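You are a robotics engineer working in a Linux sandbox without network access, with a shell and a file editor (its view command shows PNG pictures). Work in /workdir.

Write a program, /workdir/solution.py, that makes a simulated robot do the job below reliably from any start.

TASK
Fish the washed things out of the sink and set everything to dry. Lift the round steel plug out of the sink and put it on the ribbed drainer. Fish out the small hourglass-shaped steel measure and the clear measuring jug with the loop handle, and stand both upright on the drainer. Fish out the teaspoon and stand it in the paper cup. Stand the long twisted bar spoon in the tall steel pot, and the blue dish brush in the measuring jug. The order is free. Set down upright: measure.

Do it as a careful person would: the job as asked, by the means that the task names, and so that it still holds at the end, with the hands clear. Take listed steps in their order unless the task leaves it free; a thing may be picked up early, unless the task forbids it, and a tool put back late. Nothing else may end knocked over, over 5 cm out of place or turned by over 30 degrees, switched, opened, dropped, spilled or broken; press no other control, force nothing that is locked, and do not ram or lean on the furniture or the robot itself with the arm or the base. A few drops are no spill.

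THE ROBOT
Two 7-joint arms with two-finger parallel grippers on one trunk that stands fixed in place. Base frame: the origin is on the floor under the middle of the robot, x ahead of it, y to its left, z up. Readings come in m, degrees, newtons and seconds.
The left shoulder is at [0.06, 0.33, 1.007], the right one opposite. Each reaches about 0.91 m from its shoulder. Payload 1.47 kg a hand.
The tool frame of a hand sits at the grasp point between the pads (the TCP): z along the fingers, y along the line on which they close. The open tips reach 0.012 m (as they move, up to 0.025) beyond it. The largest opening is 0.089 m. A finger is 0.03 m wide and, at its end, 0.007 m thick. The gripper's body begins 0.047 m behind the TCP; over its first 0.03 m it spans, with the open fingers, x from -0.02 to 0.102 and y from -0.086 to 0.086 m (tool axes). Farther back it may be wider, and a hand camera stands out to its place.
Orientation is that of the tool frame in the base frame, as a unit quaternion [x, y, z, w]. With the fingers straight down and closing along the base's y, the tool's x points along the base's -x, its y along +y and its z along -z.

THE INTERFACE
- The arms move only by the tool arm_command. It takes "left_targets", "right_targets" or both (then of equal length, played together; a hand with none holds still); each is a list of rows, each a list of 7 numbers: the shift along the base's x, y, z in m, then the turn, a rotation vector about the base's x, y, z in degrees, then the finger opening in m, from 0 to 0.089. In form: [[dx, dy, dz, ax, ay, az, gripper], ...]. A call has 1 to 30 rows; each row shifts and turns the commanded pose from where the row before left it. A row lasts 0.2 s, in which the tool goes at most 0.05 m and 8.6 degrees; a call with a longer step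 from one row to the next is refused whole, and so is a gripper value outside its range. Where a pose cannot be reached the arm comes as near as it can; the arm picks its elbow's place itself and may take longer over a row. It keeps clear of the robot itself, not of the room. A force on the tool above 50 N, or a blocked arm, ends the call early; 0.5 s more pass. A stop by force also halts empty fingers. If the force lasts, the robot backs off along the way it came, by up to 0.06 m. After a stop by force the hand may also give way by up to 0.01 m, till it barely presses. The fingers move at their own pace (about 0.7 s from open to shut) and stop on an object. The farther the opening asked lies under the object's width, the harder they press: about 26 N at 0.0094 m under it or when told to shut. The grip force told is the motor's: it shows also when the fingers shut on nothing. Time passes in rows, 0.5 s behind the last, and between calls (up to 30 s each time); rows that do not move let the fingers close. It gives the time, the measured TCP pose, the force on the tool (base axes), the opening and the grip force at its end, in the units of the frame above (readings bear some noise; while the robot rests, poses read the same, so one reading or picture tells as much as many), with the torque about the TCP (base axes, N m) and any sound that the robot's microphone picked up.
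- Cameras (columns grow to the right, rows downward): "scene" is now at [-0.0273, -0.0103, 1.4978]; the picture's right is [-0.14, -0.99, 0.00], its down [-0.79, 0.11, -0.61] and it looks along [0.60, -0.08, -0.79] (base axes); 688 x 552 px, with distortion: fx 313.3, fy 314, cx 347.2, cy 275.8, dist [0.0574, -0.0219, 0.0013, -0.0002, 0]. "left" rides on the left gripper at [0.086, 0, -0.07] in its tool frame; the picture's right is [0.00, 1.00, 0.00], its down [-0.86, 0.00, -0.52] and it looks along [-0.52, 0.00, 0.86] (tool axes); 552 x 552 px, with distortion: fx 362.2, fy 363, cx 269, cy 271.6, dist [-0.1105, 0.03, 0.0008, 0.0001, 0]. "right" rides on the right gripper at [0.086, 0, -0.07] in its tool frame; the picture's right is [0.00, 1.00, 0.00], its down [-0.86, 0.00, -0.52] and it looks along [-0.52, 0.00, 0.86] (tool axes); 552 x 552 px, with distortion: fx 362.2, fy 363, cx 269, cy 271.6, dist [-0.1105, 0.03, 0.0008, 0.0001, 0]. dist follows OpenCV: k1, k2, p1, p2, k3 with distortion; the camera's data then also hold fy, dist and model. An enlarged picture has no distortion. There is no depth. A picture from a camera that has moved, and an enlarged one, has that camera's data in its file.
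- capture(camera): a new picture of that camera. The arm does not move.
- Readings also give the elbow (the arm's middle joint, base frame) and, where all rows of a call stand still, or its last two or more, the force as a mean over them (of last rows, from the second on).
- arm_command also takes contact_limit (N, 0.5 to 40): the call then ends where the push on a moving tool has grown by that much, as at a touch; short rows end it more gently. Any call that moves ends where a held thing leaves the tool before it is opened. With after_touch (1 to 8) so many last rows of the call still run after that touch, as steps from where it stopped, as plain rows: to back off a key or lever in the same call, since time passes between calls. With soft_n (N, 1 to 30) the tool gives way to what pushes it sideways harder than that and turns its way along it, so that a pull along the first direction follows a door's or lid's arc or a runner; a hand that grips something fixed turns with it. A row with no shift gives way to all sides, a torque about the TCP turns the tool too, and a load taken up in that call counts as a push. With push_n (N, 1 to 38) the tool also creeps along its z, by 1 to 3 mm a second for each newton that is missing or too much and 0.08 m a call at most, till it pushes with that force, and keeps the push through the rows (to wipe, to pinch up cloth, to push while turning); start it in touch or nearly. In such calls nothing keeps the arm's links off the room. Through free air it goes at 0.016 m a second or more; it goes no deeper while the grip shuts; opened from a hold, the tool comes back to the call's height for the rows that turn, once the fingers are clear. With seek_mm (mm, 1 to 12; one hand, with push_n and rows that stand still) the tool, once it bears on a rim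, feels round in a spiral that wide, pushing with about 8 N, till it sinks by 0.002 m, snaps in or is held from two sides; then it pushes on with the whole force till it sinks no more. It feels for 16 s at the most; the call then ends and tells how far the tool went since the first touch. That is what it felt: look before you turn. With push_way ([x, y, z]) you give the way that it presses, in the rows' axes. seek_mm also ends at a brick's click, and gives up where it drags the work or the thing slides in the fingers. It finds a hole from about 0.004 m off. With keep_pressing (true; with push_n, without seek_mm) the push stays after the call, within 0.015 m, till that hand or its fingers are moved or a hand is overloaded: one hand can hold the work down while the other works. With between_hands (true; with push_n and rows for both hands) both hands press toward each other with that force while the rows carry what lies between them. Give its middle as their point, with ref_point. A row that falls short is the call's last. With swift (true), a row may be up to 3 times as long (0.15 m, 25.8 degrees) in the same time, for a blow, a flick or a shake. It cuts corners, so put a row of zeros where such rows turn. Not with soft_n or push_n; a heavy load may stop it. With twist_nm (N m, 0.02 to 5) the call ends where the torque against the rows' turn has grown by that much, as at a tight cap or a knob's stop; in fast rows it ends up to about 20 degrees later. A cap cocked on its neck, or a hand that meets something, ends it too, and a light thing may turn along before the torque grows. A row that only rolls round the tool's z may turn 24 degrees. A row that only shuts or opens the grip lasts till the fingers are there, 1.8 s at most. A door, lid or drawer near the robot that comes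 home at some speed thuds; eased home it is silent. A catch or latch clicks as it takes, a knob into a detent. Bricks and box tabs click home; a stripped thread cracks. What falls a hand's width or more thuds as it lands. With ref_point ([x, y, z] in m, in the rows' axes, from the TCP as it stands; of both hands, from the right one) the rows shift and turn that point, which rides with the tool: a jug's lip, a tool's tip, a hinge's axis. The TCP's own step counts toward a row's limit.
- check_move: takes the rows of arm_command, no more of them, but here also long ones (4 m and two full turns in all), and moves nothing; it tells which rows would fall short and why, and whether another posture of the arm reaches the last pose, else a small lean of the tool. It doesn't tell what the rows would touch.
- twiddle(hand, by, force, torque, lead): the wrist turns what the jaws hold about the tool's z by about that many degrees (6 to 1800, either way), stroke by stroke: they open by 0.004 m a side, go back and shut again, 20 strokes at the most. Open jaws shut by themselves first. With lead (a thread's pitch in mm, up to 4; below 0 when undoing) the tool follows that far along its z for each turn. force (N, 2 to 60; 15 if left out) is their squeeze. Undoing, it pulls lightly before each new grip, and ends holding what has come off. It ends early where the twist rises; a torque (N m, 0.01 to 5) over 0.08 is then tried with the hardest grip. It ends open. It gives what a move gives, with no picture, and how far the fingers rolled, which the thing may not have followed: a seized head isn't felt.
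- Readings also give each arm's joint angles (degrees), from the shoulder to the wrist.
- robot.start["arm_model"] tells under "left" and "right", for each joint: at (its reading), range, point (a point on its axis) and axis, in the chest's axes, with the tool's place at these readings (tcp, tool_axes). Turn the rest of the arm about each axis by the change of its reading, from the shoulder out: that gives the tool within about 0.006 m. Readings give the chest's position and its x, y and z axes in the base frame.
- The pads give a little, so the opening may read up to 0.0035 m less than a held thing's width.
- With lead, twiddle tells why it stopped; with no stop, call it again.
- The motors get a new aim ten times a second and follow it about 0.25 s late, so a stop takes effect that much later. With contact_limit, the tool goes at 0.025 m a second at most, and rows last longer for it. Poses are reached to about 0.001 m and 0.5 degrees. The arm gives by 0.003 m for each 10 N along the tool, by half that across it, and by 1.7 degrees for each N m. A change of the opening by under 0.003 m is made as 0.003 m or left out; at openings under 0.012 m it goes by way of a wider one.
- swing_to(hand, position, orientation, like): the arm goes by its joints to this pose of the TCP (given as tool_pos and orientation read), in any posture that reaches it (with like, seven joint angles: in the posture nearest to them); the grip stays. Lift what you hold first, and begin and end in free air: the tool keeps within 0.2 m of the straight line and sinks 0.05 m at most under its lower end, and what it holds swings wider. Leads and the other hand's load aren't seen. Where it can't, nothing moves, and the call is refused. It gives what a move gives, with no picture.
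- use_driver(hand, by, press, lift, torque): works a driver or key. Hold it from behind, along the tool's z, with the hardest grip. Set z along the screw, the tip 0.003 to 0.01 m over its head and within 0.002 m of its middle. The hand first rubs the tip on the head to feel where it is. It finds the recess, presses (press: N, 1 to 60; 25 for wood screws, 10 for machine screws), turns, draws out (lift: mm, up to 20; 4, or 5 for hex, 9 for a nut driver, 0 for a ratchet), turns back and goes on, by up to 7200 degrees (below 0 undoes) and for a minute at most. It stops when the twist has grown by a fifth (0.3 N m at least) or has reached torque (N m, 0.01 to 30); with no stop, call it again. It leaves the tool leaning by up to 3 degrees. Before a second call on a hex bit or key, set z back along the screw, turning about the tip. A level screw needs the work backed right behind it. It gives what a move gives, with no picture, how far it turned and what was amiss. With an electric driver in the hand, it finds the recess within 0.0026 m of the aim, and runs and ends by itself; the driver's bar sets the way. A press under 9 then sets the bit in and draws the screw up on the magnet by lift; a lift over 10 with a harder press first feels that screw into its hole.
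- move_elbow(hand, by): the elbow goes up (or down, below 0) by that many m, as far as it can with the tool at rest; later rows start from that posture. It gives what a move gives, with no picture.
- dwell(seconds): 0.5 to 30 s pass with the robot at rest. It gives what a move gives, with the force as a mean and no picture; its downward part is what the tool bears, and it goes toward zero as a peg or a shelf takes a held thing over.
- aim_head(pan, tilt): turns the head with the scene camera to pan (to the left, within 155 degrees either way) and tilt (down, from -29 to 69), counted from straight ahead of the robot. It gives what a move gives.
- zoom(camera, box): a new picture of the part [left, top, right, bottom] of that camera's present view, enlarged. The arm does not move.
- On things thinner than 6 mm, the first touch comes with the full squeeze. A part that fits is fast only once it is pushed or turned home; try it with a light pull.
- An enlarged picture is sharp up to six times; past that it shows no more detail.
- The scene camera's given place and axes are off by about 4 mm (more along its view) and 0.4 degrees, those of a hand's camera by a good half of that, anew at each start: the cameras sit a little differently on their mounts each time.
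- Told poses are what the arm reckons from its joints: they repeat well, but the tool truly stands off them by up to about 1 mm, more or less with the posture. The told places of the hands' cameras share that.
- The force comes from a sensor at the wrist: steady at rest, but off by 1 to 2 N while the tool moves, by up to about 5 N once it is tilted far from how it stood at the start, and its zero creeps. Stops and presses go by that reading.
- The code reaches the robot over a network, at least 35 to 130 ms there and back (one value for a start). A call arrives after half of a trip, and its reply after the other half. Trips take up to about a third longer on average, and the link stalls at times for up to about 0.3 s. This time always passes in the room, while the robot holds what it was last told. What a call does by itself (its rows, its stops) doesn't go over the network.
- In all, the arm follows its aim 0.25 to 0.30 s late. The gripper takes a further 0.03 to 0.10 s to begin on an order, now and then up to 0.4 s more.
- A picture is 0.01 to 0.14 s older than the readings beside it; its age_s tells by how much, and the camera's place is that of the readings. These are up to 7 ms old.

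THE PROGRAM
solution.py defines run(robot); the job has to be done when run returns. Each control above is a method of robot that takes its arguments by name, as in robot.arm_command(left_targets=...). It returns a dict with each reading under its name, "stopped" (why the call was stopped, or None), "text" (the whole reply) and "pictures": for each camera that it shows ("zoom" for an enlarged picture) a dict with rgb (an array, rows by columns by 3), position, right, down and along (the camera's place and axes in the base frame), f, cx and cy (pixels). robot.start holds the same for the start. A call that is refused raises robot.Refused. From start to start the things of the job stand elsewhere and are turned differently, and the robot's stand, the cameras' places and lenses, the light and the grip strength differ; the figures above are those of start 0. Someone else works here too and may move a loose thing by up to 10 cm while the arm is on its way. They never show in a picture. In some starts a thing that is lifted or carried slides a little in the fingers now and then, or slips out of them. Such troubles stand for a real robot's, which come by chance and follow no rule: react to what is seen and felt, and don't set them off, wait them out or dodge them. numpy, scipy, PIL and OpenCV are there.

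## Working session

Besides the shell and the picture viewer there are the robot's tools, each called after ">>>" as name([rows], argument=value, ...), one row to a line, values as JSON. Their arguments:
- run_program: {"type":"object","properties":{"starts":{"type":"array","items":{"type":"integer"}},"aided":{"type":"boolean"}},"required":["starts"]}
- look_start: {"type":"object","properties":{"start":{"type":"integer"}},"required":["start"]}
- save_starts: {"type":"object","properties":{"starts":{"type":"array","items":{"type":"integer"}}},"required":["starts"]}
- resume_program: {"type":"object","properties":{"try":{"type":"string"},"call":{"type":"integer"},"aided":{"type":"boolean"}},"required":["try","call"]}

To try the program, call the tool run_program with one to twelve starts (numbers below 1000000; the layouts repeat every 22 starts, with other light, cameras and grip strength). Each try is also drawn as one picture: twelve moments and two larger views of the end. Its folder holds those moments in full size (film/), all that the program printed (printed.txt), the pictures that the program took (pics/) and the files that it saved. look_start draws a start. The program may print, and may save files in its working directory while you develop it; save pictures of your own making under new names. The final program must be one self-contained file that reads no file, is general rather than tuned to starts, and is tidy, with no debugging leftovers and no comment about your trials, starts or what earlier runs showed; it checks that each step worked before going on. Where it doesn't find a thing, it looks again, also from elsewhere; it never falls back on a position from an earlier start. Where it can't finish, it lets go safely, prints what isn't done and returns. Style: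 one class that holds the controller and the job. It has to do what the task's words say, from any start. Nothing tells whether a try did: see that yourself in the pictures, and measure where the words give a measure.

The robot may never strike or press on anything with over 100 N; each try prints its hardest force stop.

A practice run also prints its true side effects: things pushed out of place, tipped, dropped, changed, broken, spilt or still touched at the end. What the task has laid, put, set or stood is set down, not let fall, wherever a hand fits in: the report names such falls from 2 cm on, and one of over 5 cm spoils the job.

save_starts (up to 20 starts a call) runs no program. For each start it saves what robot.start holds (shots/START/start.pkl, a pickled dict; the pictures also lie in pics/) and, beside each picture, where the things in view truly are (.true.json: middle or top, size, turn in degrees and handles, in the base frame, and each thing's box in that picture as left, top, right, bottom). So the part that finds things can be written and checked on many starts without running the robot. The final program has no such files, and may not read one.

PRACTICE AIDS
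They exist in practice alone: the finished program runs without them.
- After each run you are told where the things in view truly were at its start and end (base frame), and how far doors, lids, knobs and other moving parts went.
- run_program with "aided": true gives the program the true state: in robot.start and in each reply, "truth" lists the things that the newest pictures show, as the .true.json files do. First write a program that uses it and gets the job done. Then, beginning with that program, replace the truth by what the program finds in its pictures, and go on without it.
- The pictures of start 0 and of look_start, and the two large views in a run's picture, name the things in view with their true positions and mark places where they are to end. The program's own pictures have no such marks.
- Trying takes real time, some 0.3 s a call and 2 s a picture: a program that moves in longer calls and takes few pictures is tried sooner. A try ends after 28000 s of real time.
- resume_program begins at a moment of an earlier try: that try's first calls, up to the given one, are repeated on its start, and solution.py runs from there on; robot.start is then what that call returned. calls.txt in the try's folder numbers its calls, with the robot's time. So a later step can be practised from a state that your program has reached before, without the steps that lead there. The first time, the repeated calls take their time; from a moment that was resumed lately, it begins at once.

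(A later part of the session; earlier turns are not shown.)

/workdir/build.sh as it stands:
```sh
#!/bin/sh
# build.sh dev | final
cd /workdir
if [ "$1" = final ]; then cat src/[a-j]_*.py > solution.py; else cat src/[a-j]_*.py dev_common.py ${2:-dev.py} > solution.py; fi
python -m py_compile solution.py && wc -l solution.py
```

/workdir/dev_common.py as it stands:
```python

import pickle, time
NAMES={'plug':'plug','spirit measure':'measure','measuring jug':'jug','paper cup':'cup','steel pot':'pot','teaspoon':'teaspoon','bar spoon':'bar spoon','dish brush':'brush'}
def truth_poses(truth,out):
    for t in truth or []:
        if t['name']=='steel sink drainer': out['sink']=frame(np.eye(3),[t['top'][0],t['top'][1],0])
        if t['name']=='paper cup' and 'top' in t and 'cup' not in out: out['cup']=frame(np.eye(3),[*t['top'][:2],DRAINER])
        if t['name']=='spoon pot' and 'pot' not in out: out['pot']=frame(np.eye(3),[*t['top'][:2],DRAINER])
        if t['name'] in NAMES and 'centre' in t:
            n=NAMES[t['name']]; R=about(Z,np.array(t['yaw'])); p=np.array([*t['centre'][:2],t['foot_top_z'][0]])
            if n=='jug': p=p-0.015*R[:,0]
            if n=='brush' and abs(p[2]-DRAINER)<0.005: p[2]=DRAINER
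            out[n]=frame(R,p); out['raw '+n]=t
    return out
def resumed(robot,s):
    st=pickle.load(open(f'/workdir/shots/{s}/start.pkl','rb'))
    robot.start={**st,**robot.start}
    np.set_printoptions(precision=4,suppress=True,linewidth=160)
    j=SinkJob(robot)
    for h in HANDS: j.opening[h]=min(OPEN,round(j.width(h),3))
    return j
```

```bash
cd /workdir && ./build.sh final && cmp solution.py old/final_v2.py; sed -n 1,330p solution.py
```

```text
1681 solution.py
"""Fish the washed things out of the sink and set everything to dry.

The things are found by matching the edges of simple shape models in pictures from
several places. Grips, set-down places and arm paths are planned against a clearance
model of the robot, the sink and the things. Every step is checked by eye and by touch.
"""
from collections import Counter, namedtuple
from contextlib import contextmanager
from itertools import product
from types import SimpleNamespace

import cv2
import numpy as np
from scipy.spatial.transform import Rotation

HANDS = ('left', 'right')
CAMERAS = ('scene', *HANDS)
X, Y, Z = np.eye(3)
DOWN = np.diag([1.0, -1, -1])
OPEN = 0.089

# The sink unit, in its own frame: the origin lies under the middle of the drainer.
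FLOOR, DRAINER, DECK = 0.617, 0.895, 0.906
BASIN_MIDDLE, BASIN_HALF = np.array([-0.025, -0.523]), np.array([0.229, 0.247])
DRAIN = np.array([0.0055, -0.523])
DRAINER_HALF = np.array([0.255, 0.23])
RIBS = np.linspace(-0.2206, 0.182, 10)
UNIT_MIDDLE, UNIT_HALF = np.array([0, -0.27]), np.array([0.305, 0.546])
FRONT, BACK = -0.308, 0.295
TAP = [((0.265, 0, 0.9), (0.265, 0, 1.06), 0.025, 0.025), ((0.265, 0, 1.06), (0.265, 0, 1.095), 0.04, 0.04),
       ((0.265, 0, 1.02), (0.145, 0, 1.02), 0.022, 0.022), ((0.157, 0, 0.975), (0.157, 0, 1.02), 0.015, 0.015)]
TAPS = [(np.add(a, (0, y, 0)), np.add(b, (0, y, 0)), ra, rb) for y in (-0.433, -0.613) for a, b, ra, rb in TAP]

# Balls that cover the right arm with all joints at zero: link, place from the shoulder, radius.
ARM_BALLS = np.array([
    (0, 0, 0, -0.2, 0.065), (0, 0, 0, -0.1, 0.06), (0, 0, 0, 0, 0.06),
    (1, 0, 0.05, 0, 0.06), (1, 0, 0.04, 0.06, 0.06), (1, 0, 0.02, 0.12, 0.06),
    (2, 0, 0, 0.18, 0.058), (2, 0.026, 0.02, 0.24, 0.06), (2, 0.052, 0.03, 0.293, 0.058),
    (3, 0.052, -0.06, 0.293, 0.058), (3, -0.01, -0.02, 0.33, 0.058), (3, -0.025, 0, 0.38, 0.05),
    (3, -0.025, 0, 0.42, 0.048), (3, -0.025, 0, 0.46, 0.048),
    (4, -0.025, -0.008, 0.495, 0.046), (4, -0.025, -0.035, 0.535, 0.045), (4, -0.025, -0.048, 0.585, 0.043),
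    (4, -0.025, -0.052, 0.636, 0.044),
    (5, -0.025, 0, 0.636, 0.046), (5, -0.025, 0.038, 0.636, 0.046), (5, -0.063, 0.015, 0.645, 0.048),
    (5, -0.101, 0, 0.625, 0.046), (5, -0.101, 0, 0.66, 0.043), (5, -0.101, 0, 0.695, 0.043)])
# Balls that cover the gripper's body and its camera, in the tool frame: place, radius.
BODY_BALLS = np.array(
    [(0, 0, -0.165, 0.041), (0, 0.045, -0.165, 0.014), (0, -0.045, -0.165, 0.014),
     (0.093, 0, -0.082, 0.02), (0.068, 0, -0.1, 0.011), (0.048, 0, -0.114, 0.011)]
    + [(0, y * s, z, r) for s in (-1, 1) for y, z, r in
       ((0.011, -0.063, 0.023), (0.034, -0.061, 0.021), (0.024, -0.09, 0.031), (0.012, -0.125, 0.038))]
    + [(-0.043, y, z, 0.016) for y in (-0.01, 0.01) for z in (-0.089, -0.108)])
HEAD_BALLS = np.array([(-0.07, 0, 1.5, 0.11)] + [(-0.1, 0, z, 0.05) for z in np.arange(0.8, 1.45, 0.08)])
CAMERA_PLACE = np.array([0.086, 0, -0.07])
CAMERA_AXES = np.array([[0, 1, 0], [-0.8556, 0, -0.5176], [-0.5176, 0, 0.8556]]).T
PARKED = np.radians([-35, -30, 0, 85, 0, 110, 0])

# The things as cut cones (two ends, two radii). Each stands or lies on z = 0; x points to its bowl, head or handle.
SHAPES = {
    'plug': [((0, 0, 0), (0, 0, 0.011), 0.034, 0.034), ((0, 0, 0.011), (0, 0, 0.027), 0.009, 0.009)],
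    'measure': [((0, 0, 0), (0, 0, 0.036), 0.0185, 0.009), ((0, 0, 0.036), (0, 0, 0.088), 0.009, 0.0213)],
    'jug': [((0, 0, 0), (0, 0, 0.145), 0.048, 0.057), ((0.093, 0, 0.035), (0.095, 0, 0.125), 0.011, 0.011),
            ((0.06, 0, 0.135), (0.09, 0, 0.131), 0.009, 0.009), ((-0.052, 0, 0.115), (-0.06, 0, 0.138), 0.004, 0.01)],
    'cup': [((0, 0, 0), (0, 0, 0.112), 0.03, 0.044)],
    'pot': [((0, 0, 0), (0, 0, 0.13), 0.041, 0.041)],
    'teaspoon': [((-0.066, 0, 0.002), (0.025, 0, 0.011), 0.0045, 0.003),
                 ((0.037, 0, 0.008), (0.057, 0, 0.008), 0.012, 0.012)],
    'bar spoon': [((-0.128, 0, 0.0035), (0.11, 0, 0.0035), 0.003, 0.003),
                  ((0.118, 0, 0.0035), (0.135, 0, 0.0035), 0.011, 0.011),
                  ((-0.138, 0, 0.0035), (-0.132, 0, 0.0035), 0.008, 0.008)],
    'brush': [((-0.112, 0, 0.007), (-0.05, 0, 0.013), 0.01, 0.011), ((-0.05, 0, 0.013), (0.05, 0, 0.032), 0.011, 0.008),
              ((0.05, 0, 0.032), (0.085, 0, 0.031), 0.008, 0.009), ((0.1, 0, 0), (0.101, 0, 0.035), 0.025, 0.021)],
}
HOLLOWS = {'jug': [((0, 0, 0.004), (0, 0, 0.29), 0.045, 0.0635)],
           'cup': [((0, 0, 0.005), (0, 0, 0.224), 0.029, 0.054)],
           'pot': [((0, 0, 0.004), (0, 0, 0.26), 0.039, 0.039)]}
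# How a thing may lie after a fall: turns about z, x and y in degrees, and the height of its origin.
FALLEN = {'jug': ((-22, 86.4, 0, 0.05), (202, 86.4, 0, 0.05)), 'measure': ((0, 88.2, 0, 0.0185),),
          'plug': ((0, 139, 0, 0.027),), 'teaspoon': ((0, 180, -3, 0.014),),
          'brush': ((0, 100, -3, 0.0195), (0, 140, -6, 0.029), (0, 180, -8, 0.032), (0, 220, -6, 0.029),
                    (0, 260, -3, 0.0195))}
HOLDER = {'teaspoon': 'cup', 'bar spoon': 'pot', 'brush': 'jug'}
CONTENT = {holder: name for name, holder in HOLDER.items()}
ORDER = ('jug', 'measure', 'plug', 'teaspoon', 'brush', 'bar spoon')
# Where along its x a long thing may be gripped.
HANDLES = {'teaspoon': (-0.038, -0.03), 'bar spoon': (-0.045, -0.07), 'brush': (-0.07, -0.085)}
# How wide a thing is where it is gripped, and how wide the fingers open for it.
JAWS = {'jug': (0.004, 0.04), 'measure': (0.042, 0.075), 'plug': (0.018, 0.05), 'teaspoon': (0.008, 0.032),
        'bar spoon': (0.005, 0.032), 'brush': (0.022, 0.05),
        'fallen measure': (0.026, 0.06), 'fallen plug': (0.067, OPEN), 'fallen brush': (0.022, 0.05)}
# Where a finger tip bears on a lying thing to drag it: a point of the thing, and the height above that.
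DRAGS = {'teaspoon': ((0.047, 0, 0.004), 0), 'bar spoon': ((0.124, 0, 0.004), 0), 'brush': ((-0.03, 0, 0.017), 0.008),
         'jug': ((0, 0, 0.08), 0.053), 'measure': ((0, 0, 0.036), 0.011)}
ROUND, OPAQUE, SPOONS = ('plug', 'measure', 'cup', 'pot'), ('cup', 'pot'), ('teaspoon', 'bar spoon')

# Scores from which a thing counts as found in each round of a search, or as showing where it is expected.
FOUND, SHOWN = (0.62, 0.55, 0.48), 0.4
# How far (m) a thing may shift and turn in the fingers.
IN_FINGERS = np.array([0.008, 0.001, 0.011, 0, 0.016, 0])
# How far the hands' cameras lean off the vertical in each round of a search.
SURVEY_WAYS = (((0, 0.32), (0, -0.32)), ((-0.35, 0), (0.1, 0)), ((-0.25, 0.5), (-0.25, -0.5)))

Move = namedtuple('Move', 'cost name aim hand before grip shift', defaults=[None] * 4)


def turn(vector):
    """Rotation matrices for rotation vectors of any leading shape."""
    vector = np.asarray(vector, float)
    return Rotation.from_rotvec(vector.reshape(-1, 3)).as_matrix().reshape(vector.shape[:-1] + (3, 3))


def about(axis, degrees):
    return turn(np.radians(degrees)[..., None] * axis)


def heading(way):
    """The turn about the vertical that points x along a way, as seen from above."""
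    return turn(np.arctan2(way[1], way[0]) * Z)


def frame(axes=np.eye(3), place=np.zeros(3)):
    """Poses as 4 x 4 matrices."""
    axes, place = np.asarray(axes, float), np.asarray(place, float)
    out = np.zeros(np.broadcast_shapes(axes.shape[:-2], place.shape[:-1]) + (4, 4))
    out[..., :3, :3], out[..., :3, 3], out[..., 3, 3] = axes, place, 1
    return out


def nudge(rows):
    """Poses for rows of a shift and a rotation vector."""
    return frame(turn(rows[..., 3:]), rows[..., :3])


def shifted(poses, shift):
    return frame(poses[..., :3, :3], poses[..., :3, 3] + shift)


def carry(poses, points):
    """Points (m, 3) as placed by each of the poses: (..., m, 3)."""
    return points @ np.swapaxes(poses[..., :3, :3], -1, -2) + poses[..., None, :3, 3]


def gap(start, end):
    """Shifts and rotation vectors that lead from poses to poses."""
    swing = end[..., :3, :3] @ np.swapaxes(start[..., :3, :3], -1, -2)
    spin = Rotation.from_quat(quaternions(swing.reshape(-1, 3, 3))).as_rotvec()
    return end[..., :3, 3] - start[..., :3, 3], spin.reshape(swing.shape[:-1])


def quaternions(m):
    """Unnormalised quaternions of rotation matrices, cheaper than scipy's checked conversion."""
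    trace = np.trace(m, axis1=1, axis2=2)
    k = np.empty((len(m), 4, 4))
    k[:, :3, :3] = m + m.transpose(0, 2, 1) + (1 - trace)[:, None, None] * np.eye(3)
    k[:, 3, :3] = k[:, :3, 3] = m[:, [2, 0, 1], [1, 2, 0]] - m[:, [1, 2, 0], [2, 0, 1]]
    k[:, 3, 3] = 1 + trace
    return k[np.arange(len(m)), np.argmax(np.diagonal(k, axis1=1, axis2=2), 1)]


def norm(v):
    return np.sqrt(np.einsum('...i,...i', v, v))


def unit(v):
    return v / np.maximum(norm(v), 1e-9)[..., None]


def grid(*ranges):
    """All combinations of the values, as one flat array per range."""
    return [g.ravel() for g in np.meshgrid(*ranges, indexing='ij')]


def cheapest(cost, count=None):
    """Indices of the least finite costs, least first."""
    order = np.argsort(cost)[:count]
    return order[np.isfinite(cost[order])]


def corner(a, b):
    """Signed distance to the region where both signed distances are negative."""
    return np.hypot(np.maximum(a, 0), np.maximum(b, 0)) + np.minimum(np.maximum(a, b), 0)


def outside_box(xy, half, rounding):
    return corner(np.abs(xy[..., 0]) - half[0] + rounding, np.abs(xy[..., 1]) - half[1] + rounding) - rounding


def cone_distance(points, cones):
    """Signed distance from points to solid cut cones, each given by its two ends and their radii."""
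    best = np.full(points.shape[:-1], np.inf)
    for a, b, ra, rb in cones:
        axis = np.subtract(b, a)
        length, offset = norm(axis), points - a
        along = offset @ (axis / length)
        radial = np.sqrt(np.maximum(np.einsum('...i,...i', offset, offset) - along ** 2, 0))
        radius = ra + (rb - ra) * np.clip(along / length, 0, 1)
        best = np.minimum(best, corner(radial - radius, np.abs(along - length / 2) - length / 2))
    return best


def ring(axis, count):
    """Unit vectors all round an axis."""
    u = unit(np.cross(axis, X if abs(axis[0]) < 0.7 else Z))
    angle = np.linspace(0, 2 * np.pi, count, endpoint=False)[:, None]
    return np.cos(angle) * u + np.sin(angle) * np.cross(axis, u)


def cone_balls(cones):
    """Balls (place, radius) that cover cones: a chain for a thin one, hoops for a wide one."""
    balls = []
    for a, b, ra, rb in cones:
        axis = np.subtract(b, a)
        for t in np.linspace(0, 1, 2 + int(norm(axis) / 0.03)):
            middle, radius = a + t * axis, ra + t * (rb - ra)
            if max(ra, rb) < 0.016:
                balls.append((*middle, radius))
            else:
                balls += [(*p, 0.003) for p in middle + (radius - 0.003) * ring(unit(axis), 6 + int(radius / 0.012))]
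    return np.array(balls)


def finger_reach(opening):
    """How far the finger tips stand beyond the TCP."""
    return np.sqrt(0.0547 ** 2 - (opening / 2 - 0.0085) ** 2) - 0.0292


def finger_balls(opening):
    tip, half = finger_reach(opening), opening / 2
    pads = [(x, half + r, tip - back, r) for x in (-0.01, 0.01) for back, r in ((0.005, 0.005), (0.018, 0.008))]
    links = [(0, half + 0.011, tip - 0.042, 0.015), (0, 0.043 + 0.72 * half, -0.045 - 0.5 * half, 0.013)]
    return np.array([(x, y * s, z, r) for x, y, z, r in pads + links for s in (-1, 1)])


def ball_gaps(a, ra, b, rb):
    """Least gap between two sets of balls, for each entry of the leading axis."""
    a, b = a.astype(np.float32), b.astype(np.float32)
    gaps = a @ np.swapaxes(-2 * b, -1, -2)
    gaps += (a * a).sum(-1)[..., :, None]
    gaps += (b * b).sum(-1)[..., None, :]
    np.sqrt(np.abs(gaps, out=gaps), out=gaps)
    gaps -= (ra[:, None] + rb).astype(np.float32)
    return gaps.min((-1, -2)).astype(float)


def strand(points, radii, count, thick=1.0, glitter=False):
    """Samples along a line: place, direction, offset, flare, thickness, and whether glitter is due instead of an edge.

    With radii the line is the axis of a body, round or flattened, and the samples lie on both sides of its outline.
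    """
    table = np.column_stack([np.array(points, float), np.broadcast_to(radii, len(points))])
    run = np.concatenate([[0], np.cumsum(norm(np.diff(table[:, :3], axis=0)))])
    knots = np.column_stack([np.interp(np.linspace(0, run[-1], 2 * count + 1), run, column) for column in table.T])
    middle, step = knots[1::2], np.diff(knots[::2], axis=0)
    sides = [np.column_stack([middle[:, :3], unit(step[:, :3]), side * middle[:, 3], step[:, 3] / norm(step[:, :3]),
                              np.tile((thick, glitter), (count, 1))]) for side in ((1, -1) if np.any(radii) else (1,))]
    return np.vstack(sides)


def hoop(middle, radius, count, straight=(0, 0), spout=0.0, glitter=False):
    """Samples round a level ellipse, which may have a spout, or straight sides that make it a rounded box."""
    angle = np.radians(np.arange(1, 362, 2))[:, None]
    way = np.hstack([np.cos(angle), np.sin(angle)])
    points = way * (radius + spout * np.exp(-((angle - np.pi) / 0.3) ** 2)) + np.sign(way) * straight
    return strand(np.hstack([points, 0 * angle]) + middle, 0, count, glitter=glitter)


def upright(heights, radii, count):
    return strand([(0, 0, z) for z in heights], radii, count)


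def knob(middle, radius):
    return np.vstack([strand([middle - 1e-4 * way, middle + 1e-4 * way], radius, 1) for way in (*ring(Z, 12)[:6], Z)])


def model(*parts):
    """All samples of a thing, and a table that gives the means over its parts."""
    sizes = [len(part) for part in parts]
    return np.vstack(parts), np.repeat(np.diag(1 / np.array(sizes)), sizes, 0)


BALLS = {name: cone_balls(cones) for name, cones in SHAPES.items()}
RESTS = {name: [frame(Rotation.from_euler('zxy', turns, degrees=True).as_matrix(), height * Z)
                for *turns, height in ((0, 0, 0, 0), *FALLEN.get(name, ()))] for name in SHAPES}
PROPPED = {name: [frame(axes, (BALLS[name][:, 3] - BALLS[name][:, :3] @ axes[2]).max() * Z)
                  for axes in about(Y, np.outer((6, 12, 19, 27, 36), (-1, 1)).ravel())] for name in HOLDER}
# What each thing shows in a picture, part by part.
HANDLE_PARTS = {
    'teaspoon': (np.r_[strand([(-0.066, 0, 0.0025), (-0.03, 0, 0.005)], (0.0045, 0.004), 4, 0.4),
                       hoop((-0.065, 0, 0.0025), 0.0045, 6)[2:4]],
                 strand([(-0.03, 0, 0.005), (0.005, 0, 0.012), (0.022, 0, 0.013)], (0.004, 0.002, 0.0015), 6, 0.6)),
    'bar spoon': (hoop((-0.136, 0, 0.005), (0.0085, 0.0075), 10),
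                  *np.split(strand([(-0.125, 0, 0.0035), (0.105, 0, 0.0035)], 0, 30, glitter=True), 3)),
    'brush': (hoop((-0.1175, 0, 0.008), 0.01, 12)[3:9],
              strand([(-0.11, 0, 0.008), (-0.06, 0, 0.012), (-0.015, 0, 0.02)], (0.011, 0.0115, 0.01), 8, 0.6),
              strand([(-0.015, 0, 0.02), (0.03, 0, 0.033), (0.075, 0, 0.035)], (0.01, 0.006, 0.0085), 8, 0.7)),
}
MODELS = {
    'sink': model(np.vstack([strand([(x, -0.195, 0.892), (x, 0.205, 0.892)], 0, 6) for x in RIBS + 0.004]),
                  hoop((-0.001, -0.0005, 0.895), 0.0295, 60, (0.2275, 0.203)),
                  hoop((-0.028, -0.52, 0.8995), 0.052, 60, (0.188, 0.205)),
                  np.r_[hoop((-0.023, -0.521, 0.6195), 0.038, 60, (0.186, 0.204)), hoop((*DRAIN, 0.616), 0.046, 20)]),
    'plug': model(np.r_[hoop((0, 0, 0.005), 0.0335, 24), hoop((0, 0, 0.0085), 0.027, 18)],
                  knob((0, 0, 0.0195), 0.0095)),
    'measure': model(np.r_[hoop((0, 0, 0.0885), 0.0212, 24), hoop((0, 0, 0.001), 0.019, 10),
                           upright((0, 0.036, 0.0885), (0.019, 0.009, 0.0212), 7)]),
    'jug': model(hoop((0, 0, 0.146), 0.0595, 36, spout=0.0115),
                 np.r_[hoop((0, 0, 0.002), 0.0495, 20), upright((0, 0.146), (0.0495, 0.0595), 6)],
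                 strand([(0.06, 0, 0.135), (0.091, 0, 0.131), (0.096, 0, 0.12), (0.0935, 0, 0.04)], 0.0105, 12, 0.42)),
    'cup': model(np.r_[hoop((0, 0, 0.113), 0.045, 32), upright((0, 0.105), (0.03, 0.0425), 6),
                       hoop((0, 0, 0.002), 0.03, 8)]),
    'pot': model(np.r_[hoop((0, 0, 0.1305), 0.041, 32), upright((0, 0.13), 0.0405, 6), hoop((0, 0, 0), 0.04, 8)]),
    'teaspoon': model(*np.split(hoop((0.047, 0, 0.0105), (0.0225, 0.014), 18), 3), *HANDLE_PARTS['teaspoon']),
    'bar spoon': model(hoop((0.124, 0, 0.0075), (0.019, 0.0125), 18), *HANDLE_PARTS['bar spoon']),
    'brush': model(hoop((0.0965, 0, 0.034), 0.0195, 14), *HANDLE_PARTS['brush']),
    'fallen plug': model(*np.split(hoop((0, 0, 0.002), 0.0338, 30), 3), hoop((0, 0, 0.0095), 0.0045, 8)),
    'fallen measure': model(hoop((0, 0, 0.0885), 0.0212, 20)[:10], hoop((0, 0, 0.0005), 0.0185, 20)[:10],
                            upright((0, 0.036), (0.0185, 0.009), 4), upright((0.036, 0.0885), (0.009, 0.0212), 6)),
    'fallen brush': model(hoop((0.1, 0, 0.008), 0.013, 8, glitter=True), *HANDLE_PARTS['brush']),
    **{name + ' handle': model(*parts) for name, parts in HANDLE_PARTS.items()},
}
SPAN = {name: norm(edges[:, :3]).max() for name, (edges, _) in MODELS.items()}
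# The support that a thing in plain sight usually gets.
USUAL = {'sink': 0.4, 'plug': 0.42, 'measure': 0.55, 'jug': 0.33, 'cup': 0.5, 'pot': 0.5, 'teaspoon': 0.5,
         'bar spoon': 0.42, 'brush': 0.47, 'fallen plug': 0.45, 'fallen measure': 0.4, 'fallen brush': 0.47,
         'teaspoon handle': 0.5, 'bar spoon handle': 0.32, 'brush handle': 0.47}


def looks(name, pose):
    """The model of what a thing at a pose shows from above."""
    return 'fallen ' + name if pose[2, 2] < 0.5 and 'fallen ' + name in MODELS else name
```

```bash
cd /workdir && sed -n 330,700p solution.py
```

```text
def blur(picture, sigma):
    return cv2.GaussianBlur(picture, (0, 0), sigma)


def edge_field(rgb, seen):
    """Edges of a picture as doubled-angle vectors, and its glitter, both hardly depending on the contrast."""
    picture = cv2.resize(rgb, seen.shape[1::-1], interpolation=cv2.INTER_AREA).astype(np.float32)
    picture = blur(255 * (picture / 255) ** 0.6, 0.5)
    gx, gy = cv2.Scharr(picture, -1, 1, 0) / 32, cv2.Scharr(picture, -1, 0, 1) / 32
    tensor = np.dstack([(gx * gx - gy * gy).mean(2), (2 * gx * gy).mean(2), (gx * gx + gy * gy).mean(2)])
    grain, tensor = np.median(blur(tensor[..., 2], 0.6)), tensor * seen ** 2
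    fine, coarse = blur(tensor, 0.6), blur(tensor, 1.1)
    level = blur(tensor, 2.5)[..., 2:] + 7 * grain + 0.2
    glitter = coarse[..., 2:] - norm(coarse[..., :2])[..., None]
    return np.dstack([2 * fine[..., :2] / (level + fine[..., 2:]), 4 * glitter / (level + coarse[..., 2:])]) * seen


def spread_field(view, distance, play):
    """A view's edge field, spread by a play (m) at a distance, with a layer for what is in sight; and its scale."""
    pixel = max(distance, 0.05) / view.f
    shrink = 2 ** int(np.clip(np.log2(0.001 / pixel) + 0.5, 0, 2))
    spread = round(2 * np.log2(max(play / pixel / shrink, 0.7)))
    if shrink not in view.fields:
        seen = cv2.resize(view.seen, None, fx=1 / shrink, fy=1 / shrink, interpolation=cv2.INTER_AREA)[..., None]
        view.fields[shrink] = edge_field(view.rgb, seen), seen
    if (shrink, spread) not in view.fields:
        (edges, seen), sigma = view.fields[shrink], 2 ** (spread / 2)
        edges = (blur(edges, sigma) - 0.8 * blur(edges, 2 * sigma + 4)) * np.hypot(1, sigma / 2)
        view.fields[shrink, spread] = np.dstack([edges, seen]).astype(np.float32)
    return view.fields[shrink, spread], shrink


def project(view, points):
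    local = (points - view.pose[:3, 3]) @ view.pose[:3, :3]
    return local[..., :2] / np.maximum(local[..., 2:], 0.01) * view.f + view.centre


def covered(view, points, otherwise):
    """A mask of the hull of points in a view; all of one value if they reach behind the camera."""
    if ((points - view.pose[:3, 3]) @ view.pose[:3, 2]).min() < 0.03:
        return np.full_like(view.seen, otherwise)
    return cv2.fillConvexPoly(0 * view.seen, cv2.convexHull(np.round(project(view, points)).astype(np.int32)), 1)


def masked(view, mask):
    return SimpleNamespace(**{**vars(view), 'seen': view.seen * mask, 'fields': {}})


def past_wall(view, name, pose, margin):
    """A mask of what a view shows beside a holder or through its opening, with a margin round its wall."""
    base, top, narrow, wide = SHAPES[name][0]
    rings = [carry(pose, end + radius * ring(Z, 24)) for end, radius in
             ((base - margin * Z, narrow + margin), (top, wide + margin), (top, wide - margin))]
    return 1 - covered(view, np.vstack(rings[:2]), 0) * (1 - covered(view, rings[2], 1))


def outline(samples, poses):
    """Place and direction of each sample of a model at poses in a camera's frame, and how squarely it faces it."""
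    local, samples = poses[:, :3].transpose(1, 0, 2).astype(np.float32), samples.T.astype(np.float32)
    place, way = local[..., :3] @ samples[:3] + local[..., 3:], local[..., :3] @ samples[3:6]
    offset, flare, thick = samples[6:9]
    sight = place / np.sqrt((place * place).sum(0))
    facing = (way * sight).sum(0)
    square = np.sqrt(np.maximum(1 - facing * facing, 1e-4))
    if not offset.any():
        return place, way, square
    towards = np.clip(flare * facing / square, -1, 1)
    sideways = np.sqrt(1 - towards * towards)
    outwards = (np.cross(way, sight, axis=0) * np.sign(offset) * sideways + (sight - way * facing) * towards) / square
    flattened = np.sqrt(thick ** 2 + (1 - thick ** 2) * (outwards * local[..., 1:2]).sum(0) ** 2)
    return place + outwards * np.abs(offset) * flattened, way + outwards * flare, square * sideways


def support(view, samples, poses, play):
    """How well a view shows each sample of a model at each pose, and how well it could."""
    place, way, weight = outline(samples, np.linalg.inv(view.pose) @ poses)
    field, shrink = spread_field(view, norm(place[:, len(poses) // 2].mean(1)), play)
    spot = place[:2] / np.maximum(place[2], 0.001)
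    du, dv = way[:2] - spot * way[2]
    columns, rows = (spot * np.float32(view.f) + np.float32(view.centre + 0.5)[:, None, None]) / shrink - 0.5
    found = cv2.remap(field, columns, rows, cv2.INTER_LINEAR)
    along = (found[..., 0] * (dv * dv - du * du) - found[..., 1] * 2 * du * dv) / (du * du + dv * dv + 1e-9)
    return np.where(samples[:, 9], found[..., 2], along) * weight, found[..., 3] * weight


def agreement(parts):
    """One figure for the support of all parts, which a missing part pulls down."""
    return np.exp(np.log(np.logaddexp(30 * parts, 1) / 30).mean(-1))


def likeness(views, name, poses, play):
    """How well the views show a thing at each pose: about 1 where it is, and a third or less elsewhere."""
    (samples, parts), flat, scores = MODELS[name], poses.reshape(-1, 4, 4), []
    for batch in np.array_split(flat, 1 + len(flat) // 1500):
        found, seen = np.sum([support(view, samples, batch, play) for view in views], 0) @ parts
        scores.append(agreement((found + 0.04) / (seen + 0.4)))
    return np.concatenate(scores).reshape(poses.shape[:-2]) / USUAL[name]


def in_sight(views, name, pose):
    """Whether the views would show a fair part of a thing at a pose."""
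    return sum(support(view, MODELS[name][0], pose[None], 0.003)[1].mean() for view in views) > 0.3


def scan(views, name, attitudes, middle, half, step):
    """The likeliest poses for a thing in one of the attitudes, anywhere on a level field round a pose."""
    xs, ys = (np.arange(-h, h, step) for h in half)
    kinds = (1, 0, 0, 0, 0, 1, 0), (0.707, 0.707, 0, 0, 0, 1, 0), (1, 0, 0, 0, 0, 1, 1)
    probes = np.array([(x, 0, 0, *kind) for kind in kinds for x in xs])
    (samples, parts), pad, layers = MODELS[name], int((SPAN[name] + 0.07) / step), {}
    best, choice = np.zeros((len(ys), len(xs)), np.float32), np.zeros((len(ys), len(xs)), int)

    def layer(height):
        if height not in layers:
            found, seen = np.sum([support(view, probes, middle @ frame(place=ys[:, None] * Y + height * Z), step)
                                  for view in views], 0)
            layers[height] = [np.pad(channel, pad) for channel in np.split(found / (seen + 0.5), 3, 1)]
        return layers[height]

    outlines, directions, _ = outline(samples, shifted(attitudes, -10 * Z))
    for i, (places, ways) in enumerate(zip(outlines.transpose(1, 2, 0) + 10 * Z, unit(directions.transpose(1, 2, 0)))):
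        a, b, level = ways[:, 0], ways[:, 1], np.abs(ways[:, 2]) < 0.6
        blends = np.where(samples[:, 9:], Z, np.column_stack([a * a - b * b, 2 * a * b, 0 * a]))
        maps = np.zeros((parts.shape[1], len(ys), len(xs)), np.float32)
        for (x, y, z), blend, share in zip(places[level], blends[level], parts[level] / (parts[level].sum(0) + 1e-9)):
            column, row = pad + round(x / step), pad + round(y / step)
            for channel, factor in zip(layer(round(z / 0.008) * 0.008), np.float32(blend * share.max())):
                if factor:
                    maps[share.argmax()] += factor * channel[row:row + len(ys), column:column + len(xs)]
        scores = agreement(np.moveaxis(maps, 0, -1))
        choice[scores > best], best = i, np.maximum(scores, best)
    row, column = np.nonzero(best == cv2.dilate(best, np.ones((5, 5))))
    top = cheapest(-best[row, column], 150)
    row, column = row[top], column[top]
    return middle @ frame(place=np.column_stack([xs[column], ys[row], 0 * row])) @ attitudes[choice[row, column]]


def climb(score, rows, spread, rounds, random):
    """Moves rows of parameters uphill on a score, by random trials that draw in from the given spread."""
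    count = 8 * rows.shape[1]
    for step in range(rounds):
        trials = random.normal(0, spread * 0.25 ** (step / rounds), (len(rows), count // 2, rows.shape[1]))
        trials = rows[:, None] + np.concatenate([trials, -trials], 1)
        order = np.argsort(-score(trials), axis=1)[:, :count // 6]
        rows = np.take_along_axis(trials, order[..., None], 1).mean(1)
    return rows


def levers(name):
    """What turns a row of six lengths into a shift and a rotation vector that move a thing about that far."""
    return np.array([1, 1, 1, *[1 / SPAN[name]] * 3])


def fit(views, name, poses, freedom, random, pivot=None, count=24):
    """The likeliest of the poses and their scores, each bettered within the freedom about a pivot or its own place."""
    poses = poses[cheapest(-likeness(views, name, poses, 0.003), count)]
    pivots = frame(place=poses[:, :3, 3]) if pivot is None else np.tile(pivot, (len(poses), 1, 1))
    held, basis = np.linalg.inv(pivots) @ poses, np.diag(levers(name))[np.flatnonzero(freedom)]

    def placed(trials):
        return pivots[:, None] @ nudge(trials @ basis) @ held[:, None]

    rows = np.zeros((len(poses), len(basis)))
    for play in (0.003, 0.0012):
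        rows = climb(lambda trials: likeness(views, name, placed(trials), play),
                     rows, 0.9 * play, 1 + len(basis), random)
    poses = placed(rows[:, None])[:, 0]
    return poses, likeness(views, name, poses, 0.0012)


def displacement(name, poses, pose):
    """How far the parts of a thing at the poses lie from where they do at one pose."""
    ends = np.array([end for cone in SHAPES[name] for end in cone[:2]], float)
    return norm(carry(poses, ends) - carry(pose, ends)).max(-1)


def level_freedom(name, pose):
    """How a thing can be told to shift and turn on a level: a round one that stands has no heading."""
    return np.array([1, 1, 0, 0, 0, name not in ROUND or abs(pose[2, 2]) < 0.95])


def follow(views, name, believed, spread, random, pivot=None, wary=True):
    """Fits a thing round where it is believed to be; if wary, it leaves that place only for a clearly better one."""
    hinge = frame(place=believed[:3, 3]) if pivot is None else pivot
    starts = hinge @ nudge(random.normal(0, spread, (2000, 6)) * levers(name)) @ np.linalg.inv(hinge) @ believed
    fits = [fit(views, looks(name, believed), some, spread, random, hinge, 12) for some in (believed[None], starts)]
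    poses, scores = map(np.concatenate, zip(*fits))
    away, turned = displacement(name, poses, believed), norm(gap(believed, poses)[1])
    trust = (0.7 + 0.3 * np.exp(-(away / 0.005) ** 2)) * np.exp(-(away / 0.045) ** 2 - turned ** 2)
    best = np.argmax(scores * trust if wary else scores)
    return poses[best], scores[best]


def overlap(name, pose, other, theirs):
    """Whether two things at these poses would reach into each other."""
    relative = np.linalg.inv(theirs) @ pose
    return min(cone_distance(carry(relative, BALLS[name][:, :3]), SHAPES[other]).min(),
               cone_distance(carry(np.linalg.inv(relative), BALLS[other][:, :3]), SHAPES[name]).min()) < -0.003


class SinkJob:
    """The controller of the robot and the job that it does. A step that goes wrong raises RuntimeError."""

    def __init__(self, robot):
        self.robot = robot
        self.state = robot.start
        self.random = np.random.default_rng(1)
        self.arms = {hand: self.arm_model(hand) for hand in HANDS}
        self.opening = {hand: OPEN for hand in HANDS}
        self.load = {hand: None for hand in HANDS}
        self.way_back = {hand: None for hand in HANDS}
        self.mounts = {camera: frame() for camera in CAMERAS}
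        self.head = self.sink = self.move = None
        self.looked_over, self.stalls = False, 0
        self.things, self.unsure, self.trusted, self.dropped = {}, set(SHAPES), set(), set()
        self.misses = {name: [] for name in SHAPES}
        self.first_views, self.taken_from, self.left_at = {}, {}, {}
        self.tries, self.laid_aside = Counter(), Counter()

    # ---------------------------------------------------------------- readings

    def call(self, control, **arguments):
        try:
            reply = getattr(self.robot, control)(**arguments)
        except self.robot.Refused as refusal:
            raise RuntimeError(f'{control} was refused: {refusal}') from refusal
        self.state = {**self.state, **reply}
        return reply

    def joints(self, hand):
        return np.radians(self.state[hand + '_joint angles'])

    def tool(self, hand):
        return frame(Rotation.from_quat(self.state[hand + '_orientation']).as_matrix(), self.state[hand + '_tool_pos'])

    def width(self, hand):
        return self.state[hand + '_grip_width']

    def short_of(self, hand, goal):
        return norm((goal - self.tool(hand))[:3, 3])

    def held(self):
        return next((load[0] for load in self.load.values() if load), None)

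    # -------------------------------------------------------------- kinematics

    def arm_model(self, hand):
        """Joint axes, tool pose and covering balls of an arm with all joints at zero."""
        told = self.state['arm_model'][hand]
        chest = frame(np.transpose(self.state['chest axes']), self.state['chest position'])
        arm = {'point': carry(chest, np.array(told['point'])), 'axis': unit(np.array(told['axis']) @ chest[:3, :3].T)}
        links = self.link_poses(arm, -np.radians([told['at']]))[0]
        axes = Rotation.from_matrix(np.transpose(told['tool_axes'])).as_matrix()
        arm = {'point': carry(links, arm['point'])[range(7), range(7)],
               'axis': np.einsum('jab,jb->ja', links[:, :3, :3], arm['axis']),
               'tool': links[6] @ chest @ frame(axes, told['tcp']), 'range': np.radians(told['range']).T}
        arm['side'] = np.sign(arm['axis'][0, 2])
        arm['balls'] = arm['point'][0] + ARM_BALLS[:, 1:4] * (1, arm['side'], 1)
        return arm

    @staticmethod
    def link_poses(arm, q):
        cross = np.cross(np.eye(3), arm['axis'][:, None])
        axes = np.eye(3) + np.sin(q)[..., None, None] * cross + (1 - np.cos(q))[..., None, None] * (cross @ cross)
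        links = frame(axes, arm['point'] - np.einsum('njab,jb->nja', axes, arm['point']))
        for j in range(1, 7):
            links[:, j] = links[:, j - 1] @ links[:, j]
        return links

    def tool_at(self, hand, q):
        return self.link_poses(self.arms[hand], np.atleast_2d(q))[:, 6] @ self.arms[hand]['tool']

    def solve(self, hand, goals, q, rounds, ease=np.ones(7)):
        """Damped least-squares steps from postures q towards tool poses; gives postures and whether they do."""
        arm, scale = self.arms[hand], np.array([1, 1, 1, 0.3, 0.3, 0.3])
        low, high = arm['range']
        for step in range(rounds + 1):
            links = self.link_poses(arm, q)
            tools = links[:, 6] @ arm['tool']
            miss = np.concatenate(gap(tools, goals), 1) * scale
            if step == rounds:
                break
            axes = np.einsum('njab,jb->nja', links[:, :, :3, :3], arm['axis'])
            points = np.einsum('njab,jb->nja', links[:, :, :3, :3], arm['point']) + links[:, :, :3, 3]
            rates = np.concatenate([np.cross(axes, tools[:, None, :3, 3] - points), axes], 2) * scale * ease[:, None]
            normal = rates.transpose(0, 2, 1) @ rates + (2e-5 + 0.05 * norm(miss) ** 2)[:, None, None] * np.eye(6)
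            change = (rates @ np.linalg.solve(normal, miss[..., None]))[..., 0] * ease
            q = q + change * np.minimum(1, 0.6 / np.maximum(np.abs(change).max(1, keepdims=True), 1e-9))
            q[:, 1::2] = np.clip(q[:, 1::2], low[1::2], high[1::2])
            q[:, ::2] = (q[:, ::2] + np.pi) % (2 * np.pi) - np.pi
        within = np.all((q > low + 0.2) & (q < high - 0.2), 1) & (q[:, 3] > 0.54)
        return q, within & (norm(miss) < 0.001)

    def wrists(self, hand, tools):
        """About where the wrist stands from the shoulder at these tool poses."""
        return tools[:, :3, 3] - 0.247 * tools[:, :3, 2] - self.arms[hand]['point'][0]

    def postures(self, hand, goals):
        """Postures that reach the tool poses, elbow up or to a side, with the index of the pose for each."""
        arm, wrist = self.arms[hand], self.wrists(hand, goals)
        index, elbow = grid(np.flatnonzero(norm(wrist) < 0.72), (0, -0.7, 0.7))
        bearing = arm['side'] * np.arctan2(wrist[index, 1], wrist[index, 0])
        q = np.tile(np.radians([0, 15, 0, 85, 0, 60, 0.0]), (len(index), 1))
        q[:, 0], q[:, 2] = bearing - elbow, elbow
        if not len(index):
            return q, index
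        q, good = self.solve(hand, goals[index], q, 16, np.array([1, 1, 0.3, 1, 1, 1, 1]))
        good &= np.abs(q[:, 0]) < 1.9
        return q[good], index[good]

    @staticmethod
    def strain(q):
        """How awkward postures are: twisted, stretched or near the ends of the joints."""
        beyond = np.maximum(np.abs(np.degrees(q) - (0, 0, 0, 92, 0, 70, 0)) - (70, 70, 45, 48, 80, 60, 125), 0)
        return ((beyond / (40, 30, 60, 20, 60, 40, 30)) ** 2).sum(1) + 0.1 * q[:, 2] ** 2 + 0.05 * q[:, 4] ** 2

    # --------------------------------------------------------------- clearance

    def room_distance(self, points):
        """Distance from points to the sink unit, the wall, the taps and whatever stands beside the unit."""
        if self.sink is None:
            return np.minimum(corner(0.16 - points[..., 0], points[..., 2] - 1.06), 0.72 - points[..., 0])
        p = (points - self.sink[:3, 3]) @ self.sink[:3, :3]
        x, y, z = p[..., 0], p[..., 1], p[..., 2]
        slope = 0.02 * np.clip(z - FLOOR, 0, DECK - FLOOR)
        before = FRONT - x
        in_basin = np.maximum(slope - outside_box(p[..., :2] - BASIN_MIDDLE, BASIN_HALF, 0.05), before)
        in_recess = np.maximum(0.006 - outside_box(p[..., :2], DRAINER_HALF, 0.02), in_basin)
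        layers = [corner(before, z - FLOOR), corner(in_basin, z - DRAINER), corner(in_recess - 0.001, z - DECK)]
        beside = corner(np.maximum(0.62 - np.abs(y + 0.25), FRONT + 0.1 - x), z - 1.2)
        counter = corner(np.maximum(y + 0.81, FRONT - 0.1 - x), z - 0.94)
        return np.minimum.reduce([*layers, beside, counter, BACK - x, cone_distance(p, TAPS)])

    def robot_balls(self, hand, q, opening=None, load=None):
        """Balls of the arm, the gripper's body, the fingers and a load, in this order."""
        arm = self.arms[hand]
        links = self.link_poses(arm, np.atleast_2d(q))
        own = links[:, ARM_BALLS[:, 0].astype(int)]
        places = np.einsum('nmab,mb->nma', own[..., :3, :3], arm['balls']) + own[..., :3, 3]
        tools = links[:, 6] @ arm['tool']
        riding = np.vstack([BODY_BALLS, finger_balls(self.opening[hand] if opening is None else opening)])
        places, radii = [places, carry(tools, riding[:, :3])], [ARM_BALLS[:, 4], riding[:, 3]]
        if load:
            places.append(carry(tools @ load[1], BALLS[load[0]][:, :3]))
            radii.append(BALLS[load[0]][:, 3])
        return np.concatenate(places, 1), np.concatenate(radii)

    def clearance(self, hand, q, opening=None, load=None, near=None, alone=False):
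        """The least gap to anything in each posture; a load also has to stay over the sink unit.

        With near (a thing's name, or True) the working end, which is the load or else the
        fingers, may touch that thing and the ground. With alone, the other arm is left out.
        """
        if len(q) > 500:
            return np.concatenate([self.clearance(hand, half, opening, load, near, alone)
                                   for half in np.array_split(q, 2)])
        places, radii = self.robot_balls(hand, q, opening, load)
        body, fingers = len(ARM_BALLS), len(ARM_BALLS) + len(BODY_BALLS)
        free_end = len(radii) - len(BALLS[load[0]]) if load else fingers
        raised = places.copy()
        if near:
            raised[:, fingers:, 2] += 0.03
        if self.sink is not None and not self.things:
            raised[..., 2] -= 0.16
        least = (self.room_distance(raised[:, 6:]) - radii[6:]).min(1)
        if load:
            weight = carry(np.linalg.inv(self.sink), places[:, free_end:].mean(1))
            least = np.minimum(least, -0.01 - outside_box(weight[:, :2] - UNIT_MIDDLE, UNIT_HALF, 0))
        for name, pose in self.things.items():
```

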